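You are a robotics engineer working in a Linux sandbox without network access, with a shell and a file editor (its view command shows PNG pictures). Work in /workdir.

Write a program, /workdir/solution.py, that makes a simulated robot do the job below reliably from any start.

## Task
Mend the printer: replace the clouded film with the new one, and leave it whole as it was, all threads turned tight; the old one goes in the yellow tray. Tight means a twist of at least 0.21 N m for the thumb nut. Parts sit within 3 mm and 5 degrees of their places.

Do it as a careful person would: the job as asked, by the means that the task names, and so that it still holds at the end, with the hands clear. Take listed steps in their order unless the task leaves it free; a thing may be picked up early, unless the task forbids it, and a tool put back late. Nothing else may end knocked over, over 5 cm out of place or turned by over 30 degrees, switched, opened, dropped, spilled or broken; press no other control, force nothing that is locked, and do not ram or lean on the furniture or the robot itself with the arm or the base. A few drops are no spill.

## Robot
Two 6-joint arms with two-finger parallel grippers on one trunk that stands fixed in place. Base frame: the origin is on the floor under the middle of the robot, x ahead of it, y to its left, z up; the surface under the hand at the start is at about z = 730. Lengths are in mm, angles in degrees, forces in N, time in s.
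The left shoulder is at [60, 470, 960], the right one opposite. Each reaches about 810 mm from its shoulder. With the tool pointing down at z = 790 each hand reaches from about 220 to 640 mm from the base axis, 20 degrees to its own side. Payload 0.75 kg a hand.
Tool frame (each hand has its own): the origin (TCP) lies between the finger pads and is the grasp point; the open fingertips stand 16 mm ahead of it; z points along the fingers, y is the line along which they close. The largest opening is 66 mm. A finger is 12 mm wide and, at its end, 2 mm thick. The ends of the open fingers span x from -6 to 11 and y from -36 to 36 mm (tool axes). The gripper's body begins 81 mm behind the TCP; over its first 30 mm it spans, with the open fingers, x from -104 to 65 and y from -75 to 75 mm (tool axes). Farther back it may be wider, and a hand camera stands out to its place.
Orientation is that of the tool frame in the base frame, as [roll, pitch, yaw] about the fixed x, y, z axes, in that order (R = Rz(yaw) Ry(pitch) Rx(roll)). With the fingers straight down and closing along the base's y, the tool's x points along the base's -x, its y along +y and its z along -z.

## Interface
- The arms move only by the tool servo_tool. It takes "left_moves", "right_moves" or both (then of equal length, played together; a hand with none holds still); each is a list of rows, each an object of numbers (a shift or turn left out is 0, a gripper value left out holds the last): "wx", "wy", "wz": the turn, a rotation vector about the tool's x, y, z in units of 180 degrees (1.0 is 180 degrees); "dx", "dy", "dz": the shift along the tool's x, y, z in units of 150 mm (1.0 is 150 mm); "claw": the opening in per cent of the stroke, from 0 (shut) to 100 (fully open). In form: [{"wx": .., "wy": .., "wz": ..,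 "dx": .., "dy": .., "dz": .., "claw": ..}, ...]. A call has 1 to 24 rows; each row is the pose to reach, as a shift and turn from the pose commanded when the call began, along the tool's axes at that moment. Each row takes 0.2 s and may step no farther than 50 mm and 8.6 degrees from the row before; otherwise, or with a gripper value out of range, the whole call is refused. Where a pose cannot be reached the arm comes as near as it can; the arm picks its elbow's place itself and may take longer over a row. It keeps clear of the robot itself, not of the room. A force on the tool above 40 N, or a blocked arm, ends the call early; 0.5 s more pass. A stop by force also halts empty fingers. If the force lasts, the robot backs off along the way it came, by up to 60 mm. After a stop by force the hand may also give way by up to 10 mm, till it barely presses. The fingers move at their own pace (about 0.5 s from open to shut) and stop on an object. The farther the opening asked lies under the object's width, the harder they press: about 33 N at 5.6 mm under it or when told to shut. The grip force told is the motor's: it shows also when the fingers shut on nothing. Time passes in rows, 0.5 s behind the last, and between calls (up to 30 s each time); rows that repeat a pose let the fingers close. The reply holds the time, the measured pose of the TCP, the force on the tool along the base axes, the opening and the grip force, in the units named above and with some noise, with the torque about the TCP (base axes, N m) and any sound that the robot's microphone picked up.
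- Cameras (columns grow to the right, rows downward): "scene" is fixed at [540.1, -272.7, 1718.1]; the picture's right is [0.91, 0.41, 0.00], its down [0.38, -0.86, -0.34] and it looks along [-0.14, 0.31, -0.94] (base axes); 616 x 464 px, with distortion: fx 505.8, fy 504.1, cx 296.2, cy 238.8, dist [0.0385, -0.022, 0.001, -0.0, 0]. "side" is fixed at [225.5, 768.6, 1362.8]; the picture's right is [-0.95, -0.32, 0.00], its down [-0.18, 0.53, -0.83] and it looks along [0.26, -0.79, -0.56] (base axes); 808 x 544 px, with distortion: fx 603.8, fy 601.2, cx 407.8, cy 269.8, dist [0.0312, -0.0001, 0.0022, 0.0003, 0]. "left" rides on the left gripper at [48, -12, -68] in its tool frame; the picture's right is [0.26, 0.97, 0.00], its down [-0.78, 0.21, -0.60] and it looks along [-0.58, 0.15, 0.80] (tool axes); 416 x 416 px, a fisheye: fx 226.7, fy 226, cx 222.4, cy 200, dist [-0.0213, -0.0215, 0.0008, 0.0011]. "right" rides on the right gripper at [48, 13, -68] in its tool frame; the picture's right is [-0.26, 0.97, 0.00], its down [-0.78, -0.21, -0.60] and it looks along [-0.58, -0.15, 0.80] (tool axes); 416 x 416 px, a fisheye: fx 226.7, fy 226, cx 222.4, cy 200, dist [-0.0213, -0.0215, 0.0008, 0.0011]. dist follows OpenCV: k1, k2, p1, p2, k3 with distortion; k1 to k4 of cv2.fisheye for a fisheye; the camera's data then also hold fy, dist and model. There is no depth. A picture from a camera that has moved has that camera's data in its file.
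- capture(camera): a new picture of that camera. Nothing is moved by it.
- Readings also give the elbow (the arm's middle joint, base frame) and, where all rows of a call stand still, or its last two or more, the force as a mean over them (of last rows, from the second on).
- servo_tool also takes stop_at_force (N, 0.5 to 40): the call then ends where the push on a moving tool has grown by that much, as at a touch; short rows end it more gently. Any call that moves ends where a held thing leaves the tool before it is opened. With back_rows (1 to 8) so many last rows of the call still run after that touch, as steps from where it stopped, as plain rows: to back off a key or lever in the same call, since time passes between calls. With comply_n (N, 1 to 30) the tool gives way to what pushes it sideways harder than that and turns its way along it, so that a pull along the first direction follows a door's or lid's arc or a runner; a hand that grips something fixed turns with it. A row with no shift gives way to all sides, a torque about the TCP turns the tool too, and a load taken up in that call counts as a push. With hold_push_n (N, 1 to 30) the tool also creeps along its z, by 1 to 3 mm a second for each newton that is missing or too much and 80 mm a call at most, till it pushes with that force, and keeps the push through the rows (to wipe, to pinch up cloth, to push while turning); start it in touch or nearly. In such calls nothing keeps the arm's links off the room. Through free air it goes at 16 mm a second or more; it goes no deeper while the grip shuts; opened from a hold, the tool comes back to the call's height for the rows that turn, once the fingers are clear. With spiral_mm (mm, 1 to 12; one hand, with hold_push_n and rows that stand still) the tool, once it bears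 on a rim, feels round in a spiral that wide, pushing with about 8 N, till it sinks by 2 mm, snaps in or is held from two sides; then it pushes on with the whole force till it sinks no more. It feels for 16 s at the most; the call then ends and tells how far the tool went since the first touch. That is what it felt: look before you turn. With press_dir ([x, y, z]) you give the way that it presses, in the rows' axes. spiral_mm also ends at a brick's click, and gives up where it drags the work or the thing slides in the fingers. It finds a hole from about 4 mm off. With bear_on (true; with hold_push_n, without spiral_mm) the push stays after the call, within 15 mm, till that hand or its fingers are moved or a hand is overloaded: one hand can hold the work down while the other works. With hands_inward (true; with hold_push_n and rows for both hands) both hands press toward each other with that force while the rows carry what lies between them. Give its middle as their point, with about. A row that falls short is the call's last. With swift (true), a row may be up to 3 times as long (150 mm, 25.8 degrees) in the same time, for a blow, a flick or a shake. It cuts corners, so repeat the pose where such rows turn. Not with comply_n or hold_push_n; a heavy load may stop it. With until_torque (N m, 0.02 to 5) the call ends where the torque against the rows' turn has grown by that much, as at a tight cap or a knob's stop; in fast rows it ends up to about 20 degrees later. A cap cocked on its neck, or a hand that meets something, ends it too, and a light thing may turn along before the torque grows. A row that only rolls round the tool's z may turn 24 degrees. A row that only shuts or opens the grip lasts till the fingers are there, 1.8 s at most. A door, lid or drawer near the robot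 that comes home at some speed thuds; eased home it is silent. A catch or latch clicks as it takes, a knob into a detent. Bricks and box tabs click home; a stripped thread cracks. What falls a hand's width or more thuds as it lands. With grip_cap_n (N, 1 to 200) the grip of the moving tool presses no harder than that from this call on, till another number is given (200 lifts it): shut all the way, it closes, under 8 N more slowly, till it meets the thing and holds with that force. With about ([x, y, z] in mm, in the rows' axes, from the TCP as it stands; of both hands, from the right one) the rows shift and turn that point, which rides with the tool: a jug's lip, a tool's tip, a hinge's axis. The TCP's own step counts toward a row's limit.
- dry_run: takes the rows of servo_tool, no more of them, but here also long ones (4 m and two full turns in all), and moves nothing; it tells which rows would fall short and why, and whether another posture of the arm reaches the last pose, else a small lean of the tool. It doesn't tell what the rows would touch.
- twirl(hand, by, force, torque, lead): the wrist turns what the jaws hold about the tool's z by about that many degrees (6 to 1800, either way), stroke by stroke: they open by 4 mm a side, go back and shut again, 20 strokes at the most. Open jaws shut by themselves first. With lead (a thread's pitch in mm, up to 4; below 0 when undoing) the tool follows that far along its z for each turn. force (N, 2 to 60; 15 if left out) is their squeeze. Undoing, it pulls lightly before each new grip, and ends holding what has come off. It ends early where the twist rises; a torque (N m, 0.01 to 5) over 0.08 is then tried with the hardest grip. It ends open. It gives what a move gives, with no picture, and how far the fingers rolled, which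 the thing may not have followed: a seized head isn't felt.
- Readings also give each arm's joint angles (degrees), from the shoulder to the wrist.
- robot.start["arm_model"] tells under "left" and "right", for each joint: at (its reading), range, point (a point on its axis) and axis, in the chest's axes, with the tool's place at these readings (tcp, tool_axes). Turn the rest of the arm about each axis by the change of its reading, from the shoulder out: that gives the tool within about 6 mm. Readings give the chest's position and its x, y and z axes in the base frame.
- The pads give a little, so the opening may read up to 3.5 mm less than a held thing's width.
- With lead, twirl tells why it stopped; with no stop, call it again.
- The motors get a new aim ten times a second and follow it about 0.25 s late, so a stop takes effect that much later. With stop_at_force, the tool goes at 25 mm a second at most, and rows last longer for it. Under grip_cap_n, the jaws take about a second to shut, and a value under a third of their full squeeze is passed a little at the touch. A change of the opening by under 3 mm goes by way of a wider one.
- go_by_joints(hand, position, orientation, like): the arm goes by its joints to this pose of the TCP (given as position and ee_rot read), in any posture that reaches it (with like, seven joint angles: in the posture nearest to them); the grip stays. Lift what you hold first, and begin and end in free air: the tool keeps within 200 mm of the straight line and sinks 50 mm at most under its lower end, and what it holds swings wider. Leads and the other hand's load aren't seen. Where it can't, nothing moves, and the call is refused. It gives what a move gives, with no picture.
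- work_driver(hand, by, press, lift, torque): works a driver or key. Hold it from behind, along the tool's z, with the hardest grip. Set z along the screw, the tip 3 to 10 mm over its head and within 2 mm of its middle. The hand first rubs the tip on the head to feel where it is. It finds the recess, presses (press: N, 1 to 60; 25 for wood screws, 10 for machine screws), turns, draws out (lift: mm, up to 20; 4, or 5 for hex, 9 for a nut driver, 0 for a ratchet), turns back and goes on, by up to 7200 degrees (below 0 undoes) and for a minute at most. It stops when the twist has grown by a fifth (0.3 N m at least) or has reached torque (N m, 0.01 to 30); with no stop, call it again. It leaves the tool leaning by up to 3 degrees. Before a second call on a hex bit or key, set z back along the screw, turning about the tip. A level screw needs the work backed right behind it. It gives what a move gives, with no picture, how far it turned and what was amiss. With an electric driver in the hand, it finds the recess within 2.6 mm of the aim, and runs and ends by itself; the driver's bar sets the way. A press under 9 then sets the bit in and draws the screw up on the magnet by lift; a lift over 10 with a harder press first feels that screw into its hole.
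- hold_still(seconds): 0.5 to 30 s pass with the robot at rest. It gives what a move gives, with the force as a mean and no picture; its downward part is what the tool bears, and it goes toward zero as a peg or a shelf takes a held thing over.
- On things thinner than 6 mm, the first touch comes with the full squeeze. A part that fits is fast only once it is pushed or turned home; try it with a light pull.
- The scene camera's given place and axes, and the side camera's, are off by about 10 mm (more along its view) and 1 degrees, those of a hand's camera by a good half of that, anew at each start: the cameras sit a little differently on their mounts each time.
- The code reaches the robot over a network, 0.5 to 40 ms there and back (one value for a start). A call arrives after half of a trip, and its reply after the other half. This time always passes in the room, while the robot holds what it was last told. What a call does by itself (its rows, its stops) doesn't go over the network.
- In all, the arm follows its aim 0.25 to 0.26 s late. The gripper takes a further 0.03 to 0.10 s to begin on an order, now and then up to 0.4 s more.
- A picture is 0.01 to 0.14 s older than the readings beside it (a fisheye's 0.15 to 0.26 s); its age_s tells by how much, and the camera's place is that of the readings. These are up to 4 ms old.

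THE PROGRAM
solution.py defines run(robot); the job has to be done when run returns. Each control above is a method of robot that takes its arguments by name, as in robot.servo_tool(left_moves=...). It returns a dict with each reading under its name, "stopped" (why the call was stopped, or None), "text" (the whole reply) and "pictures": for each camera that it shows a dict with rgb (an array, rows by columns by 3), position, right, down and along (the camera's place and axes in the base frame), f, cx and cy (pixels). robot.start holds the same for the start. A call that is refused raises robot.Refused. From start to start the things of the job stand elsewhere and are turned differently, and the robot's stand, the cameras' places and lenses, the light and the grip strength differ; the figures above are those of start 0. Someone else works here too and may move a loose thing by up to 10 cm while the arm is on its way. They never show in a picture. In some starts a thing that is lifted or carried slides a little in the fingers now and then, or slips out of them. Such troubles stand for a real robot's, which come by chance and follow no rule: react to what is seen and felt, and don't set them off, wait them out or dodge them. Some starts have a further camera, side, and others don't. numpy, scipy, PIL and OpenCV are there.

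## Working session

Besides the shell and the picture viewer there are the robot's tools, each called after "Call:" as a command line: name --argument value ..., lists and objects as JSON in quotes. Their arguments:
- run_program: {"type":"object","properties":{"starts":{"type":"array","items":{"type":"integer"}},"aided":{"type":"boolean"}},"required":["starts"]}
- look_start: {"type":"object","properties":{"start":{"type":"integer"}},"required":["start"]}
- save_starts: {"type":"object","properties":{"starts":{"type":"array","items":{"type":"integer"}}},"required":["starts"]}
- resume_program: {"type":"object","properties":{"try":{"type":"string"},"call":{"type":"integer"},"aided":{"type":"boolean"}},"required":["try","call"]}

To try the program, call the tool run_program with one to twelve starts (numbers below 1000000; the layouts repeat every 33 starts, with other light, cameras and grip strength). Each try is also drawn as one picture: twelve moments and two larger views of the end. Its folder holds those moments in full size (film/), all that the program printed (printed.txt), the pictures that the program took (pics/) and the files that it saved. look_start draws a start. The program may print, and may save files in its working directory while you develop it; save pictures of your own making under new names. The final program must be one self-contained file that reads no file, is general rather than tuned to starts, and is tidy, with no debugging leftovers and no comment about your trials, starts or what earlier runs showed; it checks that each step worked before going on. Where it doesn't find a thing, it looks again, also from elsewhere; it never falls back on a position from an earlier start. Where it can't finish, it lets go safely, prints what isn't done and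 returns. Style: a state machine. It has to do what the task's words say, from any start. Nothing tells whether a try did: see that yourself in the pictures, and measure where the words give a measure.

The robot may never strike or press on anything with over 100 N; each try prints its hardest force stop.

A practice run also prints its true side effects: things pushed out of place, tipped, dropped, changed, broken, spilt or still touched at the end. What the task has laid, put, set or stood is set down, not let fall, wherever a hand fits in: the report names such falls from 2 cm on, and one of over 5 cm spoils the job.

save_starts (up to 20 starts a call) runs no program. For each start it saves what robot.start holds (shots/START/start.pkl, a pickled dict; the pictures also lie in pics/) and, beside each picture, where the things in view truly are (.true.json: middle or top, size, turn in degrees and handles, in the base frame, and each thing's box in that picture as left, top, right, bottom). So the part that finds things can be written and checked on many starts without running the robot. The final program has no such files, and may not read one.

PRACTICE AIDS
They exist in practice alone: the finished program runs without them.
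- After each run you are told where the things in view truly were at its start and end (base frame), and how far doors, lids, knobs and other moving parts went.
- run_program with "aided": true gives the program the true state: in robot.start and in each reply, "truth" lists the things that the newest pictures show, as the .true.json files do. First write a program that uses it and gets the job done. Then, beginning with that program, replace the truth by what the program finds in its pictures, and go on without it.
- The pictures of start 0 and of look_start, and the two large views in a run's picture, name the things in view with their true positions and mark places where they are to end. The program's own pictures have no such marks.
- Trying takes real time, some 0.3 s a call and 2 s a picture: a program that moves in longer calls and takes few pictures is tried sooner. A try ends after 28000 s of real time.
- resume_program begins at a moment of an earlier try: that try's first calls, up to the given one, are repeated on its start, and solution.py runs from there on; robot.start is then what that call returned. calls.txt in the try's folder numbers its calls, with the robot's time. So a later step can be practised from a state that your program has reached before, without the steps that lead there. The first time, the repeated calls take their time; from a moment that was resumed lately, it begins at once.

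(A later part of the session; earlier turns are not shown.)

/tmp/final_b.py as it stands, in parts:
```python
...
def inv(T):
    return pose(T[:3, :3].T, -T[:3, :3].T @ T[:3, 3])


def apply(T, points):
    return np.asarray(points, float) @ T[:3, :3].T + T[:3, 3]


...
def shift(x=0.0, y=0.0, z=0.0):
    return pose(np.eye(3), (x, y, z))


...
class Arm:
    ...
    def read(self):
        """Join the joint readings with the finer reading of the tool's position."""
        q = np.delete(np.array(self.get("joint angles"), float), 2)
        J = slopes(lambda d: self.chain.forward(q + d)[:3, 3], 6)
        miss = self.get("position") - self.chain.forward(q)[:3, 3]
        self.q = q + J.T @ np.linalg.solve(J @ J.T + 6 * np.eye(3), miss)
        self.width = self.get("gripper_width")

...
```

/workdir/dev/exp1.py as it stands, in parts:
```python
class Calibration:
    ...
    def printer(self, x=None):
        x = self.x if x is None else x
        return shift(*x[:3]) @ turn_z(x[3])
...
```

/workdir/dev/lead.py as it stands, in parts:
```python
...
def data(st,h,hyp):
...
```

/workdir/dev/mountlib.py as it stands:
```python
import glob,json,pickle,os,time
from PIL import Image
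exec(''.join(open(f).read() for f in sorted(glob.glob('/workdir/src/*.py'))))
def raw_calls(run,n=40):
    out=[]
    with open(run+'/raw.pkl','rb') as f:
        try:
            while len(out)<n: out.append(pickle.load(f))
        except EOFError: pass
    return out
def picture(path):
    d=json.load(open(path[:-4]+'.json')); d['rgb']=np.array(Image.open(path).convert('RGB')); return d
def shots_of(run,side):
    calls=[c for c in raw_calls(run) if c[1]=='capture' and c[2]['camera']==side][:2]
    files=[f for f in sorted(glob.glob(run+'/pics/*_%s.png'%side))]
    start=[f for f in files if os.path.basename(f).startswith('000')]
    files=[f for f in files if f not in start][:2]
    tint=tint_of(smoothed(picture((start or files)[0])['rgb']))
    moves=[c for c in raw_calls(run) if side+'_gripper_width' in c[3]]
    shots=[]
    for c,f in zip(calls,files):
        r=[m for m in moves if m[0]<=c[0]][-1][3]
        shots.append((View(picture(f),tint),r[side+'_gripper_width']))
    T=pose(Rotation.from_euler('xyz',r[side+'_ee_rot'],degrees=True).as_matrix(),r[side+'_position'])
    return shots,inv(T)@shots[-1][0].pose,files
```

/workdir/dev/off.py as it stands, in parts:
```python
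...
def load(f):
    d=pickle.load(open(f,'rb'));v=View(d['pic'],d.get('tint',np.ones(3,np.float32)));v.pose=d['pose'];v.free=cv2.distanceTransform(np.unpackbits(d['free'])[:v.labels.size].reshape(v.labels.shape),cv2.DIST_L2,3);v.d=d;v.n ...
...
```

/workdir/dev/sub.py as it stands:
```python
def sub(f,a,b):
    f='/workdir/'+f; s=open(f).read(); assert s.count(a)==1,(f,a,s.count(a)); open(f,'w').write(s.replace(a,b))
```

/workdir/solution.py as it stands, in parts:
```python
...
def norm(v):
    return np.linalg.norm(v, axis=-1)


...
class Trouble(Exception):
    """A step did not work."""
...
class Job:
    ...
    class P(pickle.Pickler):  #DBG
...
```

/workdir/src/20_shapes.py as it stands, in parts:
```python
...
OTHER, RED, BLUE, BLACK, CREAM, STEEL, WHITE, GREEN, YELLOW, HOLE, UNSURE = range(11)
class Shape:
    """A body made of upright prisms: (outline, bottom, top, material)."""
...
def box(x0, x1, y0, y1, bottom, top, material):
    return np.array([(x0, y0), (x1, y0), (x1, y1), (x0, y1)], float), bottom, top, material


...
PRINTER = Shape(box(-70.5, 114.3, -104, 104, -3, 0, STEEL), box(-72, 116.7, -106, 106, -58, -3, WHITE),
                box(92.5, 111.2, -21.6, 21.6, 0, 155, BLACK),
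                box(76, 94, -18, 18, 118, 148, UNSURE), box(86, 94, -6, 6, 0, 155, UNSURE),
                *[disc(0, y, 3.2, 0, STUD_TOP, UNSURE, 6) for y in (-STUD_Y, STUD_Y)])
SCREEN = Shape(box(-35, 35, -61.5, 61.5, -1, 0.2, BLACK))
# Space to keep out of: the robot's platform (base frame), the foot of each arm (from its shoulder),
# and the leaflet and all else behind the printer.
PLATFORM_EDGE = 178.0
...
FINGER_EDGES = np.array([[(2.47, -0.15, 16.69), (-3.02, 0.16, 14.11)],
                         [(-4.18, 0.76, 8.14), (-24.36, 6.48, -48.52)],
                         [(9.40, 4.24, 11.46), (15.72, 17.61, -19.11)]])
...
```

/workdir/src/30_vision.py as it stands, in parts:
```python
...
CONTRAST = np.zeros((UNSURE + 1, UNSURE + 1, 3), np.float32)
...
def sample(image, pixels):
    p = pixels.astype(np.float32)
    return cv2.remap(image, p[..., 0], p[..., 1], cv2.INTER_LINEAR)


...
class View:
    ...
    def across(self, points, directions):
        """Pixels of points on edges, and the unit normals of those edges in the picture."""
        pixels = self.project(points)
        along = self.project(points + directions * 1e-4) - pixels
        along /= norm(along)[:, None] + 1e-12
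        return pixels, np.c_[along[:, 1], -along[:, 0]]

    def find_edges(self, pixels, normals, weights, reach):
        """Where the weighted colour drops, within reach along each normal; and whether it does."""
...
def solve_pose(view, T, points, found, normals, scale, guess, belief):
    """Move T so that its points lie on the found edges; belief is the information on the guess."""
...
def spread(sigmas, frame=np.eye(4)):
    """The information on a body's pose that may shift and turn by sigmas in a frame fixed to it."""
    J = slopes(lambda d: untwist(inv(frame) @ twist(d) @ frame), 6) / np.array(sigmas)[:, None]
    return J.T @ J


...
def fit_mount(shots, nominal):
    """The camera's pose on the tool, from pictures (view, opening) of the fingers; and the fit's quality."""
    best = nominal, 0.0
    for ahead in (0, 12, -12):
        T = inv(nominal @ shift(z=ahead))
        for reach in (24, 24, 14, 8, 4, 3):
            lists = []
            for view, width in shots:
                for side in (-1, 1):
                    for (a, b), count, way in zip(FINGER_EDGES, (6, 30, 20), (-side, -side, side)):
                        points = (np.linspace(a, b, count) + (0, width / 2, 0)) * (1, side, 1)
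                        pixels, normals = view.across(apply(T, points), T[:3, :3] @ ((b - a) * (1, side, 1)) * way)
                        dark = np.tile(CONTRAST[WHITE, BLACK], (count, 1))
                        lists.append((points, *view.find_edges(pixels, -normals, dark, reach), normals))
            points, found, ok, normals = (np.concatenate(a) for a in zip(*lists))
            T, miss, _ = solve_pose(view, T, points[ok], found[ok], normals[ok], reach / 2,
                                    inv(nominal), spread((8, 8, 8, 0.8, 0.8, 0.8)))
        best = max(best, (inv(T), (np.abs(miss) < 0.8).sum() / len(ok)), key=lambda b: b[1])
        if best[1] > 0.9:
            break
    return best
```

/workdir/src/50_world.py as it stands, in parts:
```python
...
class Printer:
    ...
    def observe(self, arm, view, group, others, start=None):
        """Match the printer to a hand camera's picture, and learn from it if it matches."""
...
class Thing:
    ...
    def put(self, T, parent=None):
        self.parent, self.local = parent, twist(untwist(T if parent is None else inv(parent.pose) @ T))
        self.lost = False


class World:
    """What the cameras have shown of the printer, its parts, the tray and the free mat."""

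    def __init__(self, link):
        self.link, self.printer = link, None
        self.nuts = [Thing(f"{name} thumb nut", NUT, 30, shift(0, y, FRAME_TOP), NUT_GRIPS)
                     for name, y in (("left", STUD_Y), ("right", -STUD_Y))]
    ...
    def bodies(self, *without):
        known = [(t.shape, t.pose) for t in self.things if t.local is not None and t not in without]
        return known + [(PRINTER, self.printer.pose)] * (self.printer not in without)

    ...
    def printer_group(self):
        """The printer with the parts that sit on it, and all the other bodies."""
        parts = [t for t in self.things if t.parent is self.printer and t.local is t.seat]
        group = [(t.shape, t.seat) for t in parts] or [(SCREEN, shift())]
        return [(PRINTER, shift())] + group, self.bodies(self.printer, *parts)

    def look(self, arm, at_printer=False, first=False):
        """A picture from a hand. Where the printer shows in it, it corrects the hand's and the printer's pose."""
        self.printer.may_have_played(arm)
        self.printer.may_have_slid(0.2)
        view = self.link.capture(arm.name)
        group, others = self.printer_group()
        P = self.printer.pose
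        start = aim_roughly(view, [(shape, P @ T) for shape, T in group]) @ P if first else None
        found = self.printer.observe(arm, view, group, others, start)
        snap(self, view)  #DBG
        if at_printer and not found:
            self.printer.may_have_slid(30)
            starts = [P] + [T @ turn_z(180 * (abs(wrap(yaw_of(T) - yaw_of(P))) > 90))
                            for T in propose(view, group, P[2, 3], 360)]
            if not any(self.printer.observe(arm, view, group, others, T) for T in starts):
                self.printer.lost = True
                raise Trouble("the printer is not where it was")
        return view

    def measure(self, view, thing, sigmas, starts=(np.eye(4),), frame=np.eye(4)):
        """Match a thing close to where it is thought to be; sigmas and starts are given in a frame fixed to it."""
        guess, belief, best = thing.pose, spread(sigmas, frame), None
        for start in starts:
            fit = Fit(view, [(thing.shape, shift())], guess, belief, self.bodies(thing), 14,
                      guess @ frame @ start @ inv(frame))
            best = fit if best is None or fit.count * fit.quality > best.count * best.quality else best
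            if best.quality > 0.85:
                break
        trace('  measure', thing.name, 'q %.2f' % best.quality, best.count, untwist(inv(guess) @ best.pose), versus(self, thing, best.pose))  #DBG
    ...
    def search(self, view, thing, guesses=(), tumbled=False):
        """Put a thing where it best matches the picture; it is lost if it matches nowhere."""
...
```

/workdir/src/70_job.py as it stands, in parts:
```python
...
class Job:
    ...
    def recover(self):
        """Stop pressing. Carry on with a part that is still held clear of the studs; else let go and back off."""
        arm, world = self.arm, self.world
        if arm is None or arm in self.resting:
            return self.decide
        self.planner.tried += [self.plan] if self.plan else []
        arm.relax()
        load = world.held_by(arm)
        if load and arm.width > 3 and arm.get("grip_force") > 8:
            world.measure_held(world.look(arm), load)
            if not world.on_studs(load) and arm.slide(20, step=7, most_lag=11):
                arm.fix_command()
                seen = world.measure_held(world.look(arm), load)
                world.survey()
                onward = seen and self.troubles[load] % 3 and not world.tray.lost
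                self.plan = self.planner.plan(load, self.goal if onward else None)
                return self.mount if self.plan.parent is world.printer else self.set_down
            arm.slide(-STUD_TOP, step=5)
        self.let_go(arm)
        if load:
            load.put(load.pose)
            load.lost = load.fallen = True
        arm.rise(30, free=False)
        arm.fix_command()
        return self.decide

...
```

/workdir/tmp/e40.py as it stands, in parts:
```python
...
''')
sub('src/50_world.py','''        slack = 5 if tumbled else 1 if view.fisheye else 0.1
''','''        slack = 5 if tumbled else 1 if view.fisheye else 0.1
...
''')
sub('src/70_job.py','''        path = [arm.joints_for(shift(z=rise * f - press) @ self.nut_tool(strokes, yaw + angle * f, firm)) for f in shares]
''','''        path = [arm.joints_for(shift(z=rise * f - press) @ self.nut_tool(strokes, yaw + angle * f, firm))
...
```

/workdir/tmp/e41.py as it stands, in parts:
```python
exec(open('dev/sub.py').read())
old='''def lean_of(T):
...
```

```bash
cd /workdir && export OMP_NUM_THREADS=1 OPENBLAS_NUM_THREADS=1 && sed -n 133,150p src/30_vision.py && cp -r src old/s58 && cat > dev/mountall.py <<'EOF'
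exec(open('dev/mountlib.py').read())
np.set_printoptions(precision=2,suppress=True)
def one(shots,nominal,T):
    for reach in (24, 24, 14, 8, 4, 3):
        lists = []
        for view, width in shots:
            view.image=view.flat if reach>4 else view.raw
            for side in (-1, 1):
                for (a, b), count, way in zip(FINGER_EDGES, (6, 30, 20), (-side, -side, side)):
                    points = (np.linspace(a, b, count) + (0, width / 2, 0)) * (1, side, 1)
                    pixels, normals = view.across(apply(T, points), T[:3, :3] @ ((b - a) * (1, side, 1)) * way)
                    dark = np.tile(CONTRAST[WHITE, BLACK], (count, 1))
                    lists.append((points, *view.find_edges(pixels, -normals, dark, reach), normals))
        points, found, ok, normals = (np.concatenate(a) for a in zip(*lists))
        T, miss, _ = solve_pose(view, T, points[ok], found[ok], normals[ok], reach / 2, inv(nominal), spread((8, 8, 8, 0.8, 0.8, 0.8)))
    return inv(T),(np.abs(miss) < 0.8).sum() / len(ok)
seen=set(); data=[]
for run in sorted(glob.glob('runs/0*'),reverse=True):
    s=run.split('_')[1]
    if int(run[5:8])<21 or s in seen or not os.path.exists(run+'/raw.pkl') or '  mount left' not in open(run+'/log.txt').read(2000): continue
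    seen.add(s)
    for side in ('left','right'):
        try: shots,nominal,files=shots_of(run,side)
        except Exception as e: print(run,side,e); continue
        for v,_ in shots: v.raw=v.image
        data.append((s,side,shots,nominal))
print(len(data))
starts=list(product((0,12,-12),repeat=3))
for floor in (0,50,70,90):
    first=[];share=[];best=[]
    for s,side,shots,nominal in data:
        for v,_ in shots: v.flat=np.maximum(v.raw,np.float32(floor))
        q=[one(shots,nominal,inv(nominal@shift(*d)))[1] for d in starts[:3]+[(0,12,0),(0,-12,0),(12,0,0),(-12,0,0)]]
        first.append(q[0]); share.append(np.mean(np.array(q)>0.9)); best.append(max(q))
        if s=='start750' and side=='left': print('  750',np.array(q))
    print('floor',floor,'first ok',np.mean(np.array(first)>0.9).round(3),'share',np.mean(share).round(3),'min share',np.sort(share)[:6],'worst best',np.sort(best)[:4],flush=True)
EOF
time python3 dev/mountall.py
```

```text
    def find_edges(self, pixels, normals, weights, reach):
        """Where the weighted colour drops, within reach along each normal; and whether it does."""
        t = np.arange(-reach - 3, reach + 3.1, 0.5)
        line = pixels[:, None] + normals[:, None] * t[:, None]
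        colour = sample(self.image, line)
        value, light = (colour * weights[:, None]).sum(2), colour.mean(2)
        drop = (value[:, :-4] - value[:, 4:]) * (sample(self.free, line)[:, 2:-2] > 2)
        share = drop / (np.maximum(light[:, :-4], light[:, 4:]) + 15)
        t = t[2:-2]
        peak = (drop[:, 4:-4] >= drop[:, 3:-5]) & (drop[:, 4:-4] > drop[:, 5:-3])
        score = peak * share[:, 4:-4] * np.exp(-0.5 * (t[4:-4] / reach) ** 2)
        row, best = np.arange(len(pixels)), score.argmax(1) + 4
        near = best[:, None] + np.arange(-4, 5)
        mass = np.maximum(drop[row[:, None], near] - 0.5 * drop[row, best][:, None], 1e-6)
        found = pixels + normals * ((mass * t[near]).sum(1) / mass.sum(1))[:, None]
        return found, (score.max(1) > 0) & (share[row, best] > 0.08)


168
  750 [0.71 0.71 0.71 0.71 0.52 0.71 0.72]
floor 0 first ok 0.976 share 0.781 min share [0.   0.29 0.29 0.43 0.43 0.43] worst best [0.72 0.92 0.93 0.96]
  750 [0.99 0.99 0.99 0.99 0.54 0.99 0.99]
floor 50 first ok 0.994 share 0.854 min share [0.43 0.57 0.57 0.57 0.57 0.57] worst best [0.92 0.93 0.96 0.96]
  750 [0.99 0.99 0.99 0.99 0.22 0.99 0.99]
floor 70 first ok 0.994 share 0.861 min share [0.43 0.57 0.57 0.57 0.57 0.57] worst best [0.92 0.93 0.96 0.96]
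  750 [0.98 0.98 0.98 0.47 0.54 0.98 0.98]
floor 90 first ok 0.994 share 0.863 min share [0.43 0.57 0.57 0.57 0.57 0.57] worst best [0.92 0.93 0.96 0.96]
real	3m1.339s
user	2m51.262s
sys	0m6.035s
```

```bash
cd /workdir && export OMP_NUM_THREADS=1 OPENBLAS_NUM_THREADS=1 && python3 - <<'EOF'
exec(open('dev/sub.py').read())
sub('src/30_vision.py', """    def find_edges(self, pixels, normals, weights, reach):
""", """    def find_edges(self, pixels, normals, weights, reach, darkest=0):
""")
sub('src/30_vision.py', """        colour = sample(self.image, line)
""", """        colour = np.maximum(sample(self.image, line), darkest)
""")
sub('src/30_vision.py', '''    """The camera's pose on the tool, from pictures (view, opening) of the fingers; and the fit's quality."""
    best = nominal, 0.0
    for ahead in (0, 12, -12):
        T = inv(nominal @ shift(z=ahead))
        for reach in (24, 24, 14, 8, 4, 3):
            lists = []
''', '''    """The camera's pose on the tool, from pictures (view, opening) of the fingers; and the fit's quality.

    The wide search takes all dark shades as one, so that an edge within a finger doesn't pass for its outline.
    """
    best = nominal, 0.0
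    for offset in sorted(product((0, 12, -12), repeat=3), key=norm):
        T = inv(nominal @ shift(*offset))
        for reach in (24, 24, 14, 8, 4, 3):
            lists, darkest = [], 70 if reach > 4 else 0
''')
sub('src/30_vision.py', "view.find_edges(pixels, -normals, dark, reach), normals))", "view.find_edges(pixels, -normals, dark, reach, darkest), normals))")
sub('src/20_shapes.py', """SCREEN = Shape(box(-35, 35, -61.5, 61.5, -1, 0.2, BLACK))
""", """SCREEN = Shape(box(-35, 35, -61.5, 61.5, -1, 0.2, BLACK))
BARE_PRINTER = [(PRINTER, shift()), (SCREEN, shift())]
""")
sub('src/50_world.py', """        group = [(t.shape, t.seat) for t in parts] or [(SCREEN, shift())]
        return [(PRINTER, shift())] + group, self.bodies(self.printer, *parts)
""", """        group = [(PRINTER, shift())] + [(t.shape, t.seat) for t in parts]
        return group if parts else BARE_PRINTER, self.bodies(self.printer, *parts)
""")
sub('src/50_world.py', """            if not any(self.printer.observe(arm, view, group, others, T) for T in starts):
                self.printer.lost = True
                raise Trouble("the printer is not where it was")
        return view
""", """            if not any(self.printer.observe(arm, view, group, others, T) for T in starts):
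                raise Trouble(f"the {self.what_is_missing(arm, view, others)} is not where it was")
        return view

    def what_is_missing(self, arm, view, others):
        \"\"\"Note the parts on the printer as lost if it shows bare, and else the printer itself; name what is lost.\"\"\"
        parts = [t for t in self.things if t.mounted]
        if not (parts and self.printer.observe(arm, view, BARE_PRINTER, others, self.printer.pose)):
            self.printer.lost = True
            return "printer"
        for part in parts:
            part.lose()
        return parts[-1].name
""")
sub('src/50_world.py', """        self.lost = False


class World:""", """        self.lost = False

    def lose(self):
        \"\"\"It has left its parent, and may have fallen.\"\"\"
        self.put(self.pose)
        self.lost = self.fallen = True


class World:""")
sub('src/70_job.py', """            load.put(load.pose)
            load.lost = load.fallen = True
""", """            load.lose()
""")
EOF
cat > dev/mountcheck.py <<'EOF'
exec(open('dev/mountlib.py').read())
import re
np.set_printoptions(precision=2,suppress=True)
seen=set(); out=[]
for run in sorted(glob.glob('runs/0*'),reverse=True):
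    s=run.split('_')[1]
    if int(run[5:8])<21 or s in seen or not os.path.exists(run+'/raw.pkl') or '  mount left' not in open(run+'/log.txt').read(2000): continue
    seen.add(s); log=open(run+'/log.txt').read(3000)
    for side in ('left','right'):
        shots,nominal,files=shots_of(run,side)
        M,q=fit_mount(shots,nominal)
        old=np.array(re.search(r'  mount %s \S+ \[([^\]]*)\]'%side,log).group(1).split(),float)
        out.append((round(norm(M[:3,3]-old),2),round(q,2),s,side))
        if s=='start750' and side=='left': open('/tmp/m750.txt','w').write(repr(M.tolist()))
print(len(out),'least quality',min(o[1] for o in out)); print(sorted(out)[-5:])
EOF
python3 dev/mountcheck.py && ./build.sh 058_start750/job0279.pkl && cat >> solution.py <<EOF
def PATCH(job):
    job.link.arms[0].mount = np.array($(cat /tmp/m750.txt))
    job.world.printer.P[4:10, 4:10] += np.eye(6) * 0.5
EOF
```

```text
168 least quality 0.92
[(np.float64(0.03), np.float64(0.99), 'start611', 'right'), (np.float64(0.04), np.float64(0.99), 'start605', 'right'), (np.float64(0.04), np.float64(0.99), 'start736', 'left'), (np.float64(0.04), np.float64(0.99), 'start736', 'right'), (np.float64(6.37), np.float64(0.99), 'start750', 'left')]
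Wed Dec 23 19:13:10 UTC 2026
```

Call:
resume_program --try "058_start750" --call 279 --aided true

```text
start 750: the program ran to its end; ended at 1031 s after 393 calls; force stops 0; side effects: none; picture: runs/059_start750/film.png
truly, at the start (base frame, mm): new film middle [555.0, -188.0, 740.0], turned -65.0 degrees; vat frame middle [483.0, 75.0, 809.0], turned -90.0 degrees; thumb nut middle [483.0, 161.0, 832.0], turned -90.0 degrees; thumb nut middle [483.0, -11.0, 832.0], turned -90.0 degrees; clouded film middle [473.0, 75.0, 800.0], turned -90.0 degrees; yellow tray top [455.0, 325.0, 734.0], turned -90.0 degrees; small printer middle [505.0, 75.0, 837.0], turned -90.0 degrees; yellow tray middle [455.0, 325.0, 742.0], turned -90.0 degrees
truly, at the end (base frame, mm): new film middle [472.0, 74.0, 800.0], turned -89.0 degrees; vat frame middle [481.0, 74.0, 809.0], turned -90.0 degrees; thumb nut middle [480.0, 160.0, 832.0], turned -103.0 degrees; thumb nut middle [482.0, -12.0, 832.0], turned -76.0 degrees; clouded film middle [460.0, 326.0, 744.0], turned -1.0 degrees; yellow tray top [455.0, 325.0, 734.0], turned -90.0 degrees; ballast block middle [430.0, -525.0, 739.0], turned -82.0 degrees; deckhouse middle [510.0, -498.0, 747.0], turned -95.0 degrees; printed van middle [385.0, 615.0, 739.0], turned 10.0 degrees; magnet tin middle [505.0, 610.0, 738.0], turned -98.0 degrees; yellow tray middle [455.0, 325.0, 742.0], turned -90.0 degrees; towing winch middle [600.0, -535.0, 744.0], turned -80.0 degrees; towing bollard middle [595.0, -455.0, 743.0], turned -98.0 degrees; brown parts box right side middle [433.0, 716.0, 731.0], turned to 0.0 degrees (shut 90.0, open 0.0); brown parts box right front ear middle [347.0, 716.0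, 731.0], turned to -0.0 degrees (shut 90.0, open 0.0); brown parts box right back ear middle [517.0, 716.0, 731.0], turned to 0.0 degrees (shut 90.0, open 0.0)
truly, parts that move: brown parts box right side turns from 90 (shut) to 0 (open) degrees: 0 at the start, 0 to 0 on the way, 0 at the end; brown parts box right front ear turns from 90 (shut) to 0 (open) degrees: -0 at the start, -0 to -0 on the way, -0 at the end; brown parts box right back ear turns from 90 (shut) to 0 (open) degrees: 0 at the start, 0 to 0 on the way, 0 at the end
pick: the clouded film is not where it was
pick: the left thumb nut has moved
The new film is in, both thumb nuts are tight, and the clouded film lies in the tray.
```

```bash
cd /workdir && L=runs/059_start750/log.txt; grep -E "STATE|TROUBLE" $L | cut -c1-90 | head -24; n=$(grep -n "TROUBLE the left thumb" $L | cut -d: -f1); sed -n "$((n-12)),$((n+1))p" $L | cut -c1-170; export OMP_NUM_THREADS=1 OPENBLAS_NUM_THREADS=1 && python3 final.py | grep -v "in top"; grep -nE "LOG|trace|DBG|checkpoint|pickle|open\(|truth" solution.py; cp solution.py old/final_f.py; diff old/final_e.py old/final_f.py
```

```text
[279 0s] STATE pick clouded film cpu 1
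[281 423s] TROUBLE the clouded film is not where it was
[281 423s] STATE recover clouded film cpu 4
[285 430s] STATE decide clouded film cpu 4
[286 430s] STATE find clouded film cpu 7
[290 442s] STATE decide clouded film cpu 59
[291 442s] STATE pick frame cpu 64
[307 496s] STATE set_down frame cpu 65
[318 510s] STATE decide frame cpu 66
[319 510s] STATE pick clouded film cpu 70
[328 531s] STATE set_down clouded film cpu 75
[340 547s] STATE decide clouded film cpu 76
[341 547s] STATE pick new film cpu 78
[350 564s] STATE mount new film cpu 82
[355 572s] STATE lower_on_studs new film cpu 83
[371 588s] STATE decide new film cpu 84
[372 588s] STATE pick frame cpu 88
[380 604s] STATE mount frame cpu 89
[400 623s] STATE lower_on_studs frame cpu 94
[415 641s] STATE decide frame cpu 97
[416 641s] STATE pick right thumb nut cpu 99
[424 654s] STATE mount right thumb nut cpu 101
[432 663s] STATE lower_on_studs right thumb nut cpu 102
[440 678s] STATE screw_on right thumb nut cpu 102
[570 878s]   measure right thumb nut q 1.00 71 [-0.67  0.56  0.14 -0.09 -0.07 -0.58] err [ 3.4  2.2 -2.7] -0 tilt 0
[570 878s] STATE decide right thumb nut cpu 114
[571 878s]   search scene left thumb nut q 1.00 16 [334.85 147.21 724.65] 90 tilt 0 err [ 3.8  2.3 -5.3] 2 tilt 0
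[571 878s]   search scene clouded film q 1.00 108 [468.48 337.5  730.33] 89 tilt 1 err [ 8.2  1.4 -3.8] -0 tilt 0
[571 878s]   search scene tray q 0.81 66 [463.91 327.84 726.2 ] 90 tilt 0 err [ 8.9  2.8 -3.8] 90 tilt 0
[571 878s] STATE pick left thumb nut cpu 117
[571 878s]   strokes left (0, np.float64(-210.42947898069295), np.float64(125.57052101930705))
[571 878s]   plan left thumb nut left yaw 75 lean 0 Printer [ 0. 86. 32.] 48 tilts 0 0 tool 0
[571 878s]   route right 787 0 15 [10. 30.]
[572 885s]   route left 787 0 14 [30. 30.]
[575 890s]   look left q 0.00 0 [0. 0. 0. 0. 0. 0.]
[575 890s]   search left left thumb nut q 1.00 58 [331.01  49.81 726.25] 87 tilt 0 err [ 2.  -0.2 -3.8] 0 tilt 0
[575 890s] TROUBLE the left thumb nut has moved
[575 890s] STATE recover left thumb nut cpu 117
unused globals ['run']
unused methods []
unused attrs set()
unused in propose {'score'}
long [] lines 1901 trailing []
229a230
> BARE_PRINTER = [(PRINTER, shift()), (SCREEN, shift())]
397c398
<     def find_edges(self, pixels, normals, weights, reach):
---
>     def find_edges(self, pixels, normals, weights, reach, darkest=0):
401c402
<         colour = sample(self.image, line)
---
>         colour = np.maximum(sample(self.image, line), darkest)
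547c548,551
<     """The camera's pose on the tool, from pictures (view, opening) of the fingers; and the fit's quality."""
---
>     """The camera's pose on the tool, from pictures (view, opening) of the fingers; and the fit's quality.
> 
>     The wide search takes all dark shades as one, so that an edge within a finger doesn't pass for its outline.
>     """
549,550c553,554
<     for ahead in (0, 12, -12):
<         T = inv(nominal @ shift(z=ahead))
---
>     for offset in sorted(product((0, 12, -12), repeat=3), key=norm):
>         T = inv(nominal @ shift(*offset))
552c556
<             lists = []
---
>             lists, darkest = [], 70 if reach > 4 else 0
559c563
<                         lists.append((points, *view.find_edges(pixels, -normals, dark, reach), normals))
---
>                         lists.append((points, *view.find_edges(pixels, -normals, dark, reach, darkest), normals))
995a1000,1004
>     def lose(self):
>         """It has left its parent, and may have fallen."""
>         self.put(self.pose)
>         self.lost = self.fallen = True
> 
1061,1062c1070,1071
<         group = [(t.shape, t.seat) for t in parts] or [(SCREEN, shift())]
<         return [(PRINTER, shift())] + group, self.bodies(self.printer, *parts)
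---
>         group = [(PRINTER, shift())] + [(t.shape, t.seat) for t in parts]
>         return group if parts else BARE_PRINTER, self.bodies(self.printer, *parts)
1078,1079c1087
<                 self.printer.lost = True
<                 raise Trouble("the printer is not where it was")
---
>                 raise Trouble(f"the {self.what_is_missing(arm, view, others)} is not where it was")
1081a1090,1099
>     def what_is_missing(self, arm, view, others):
>         """Note the parts on the printer as lost if it shows bare, and else the printer itself; name what is lost."""
>         parts = [t for t in self.things if t.mounted]
>         if not (parts and self.printer.observe(arm, view, BARE_PRINTER, others, self.printer.pose)):
>             self.printer.lost = True
>             return "printer"
>         for part in parts:
>             part.lose()
>         return parts[-1].name
> 
1859,1860c1877
<             load.put(load.pose)
<             load.lost = load.fallen = True
---
>             load.lose()
```

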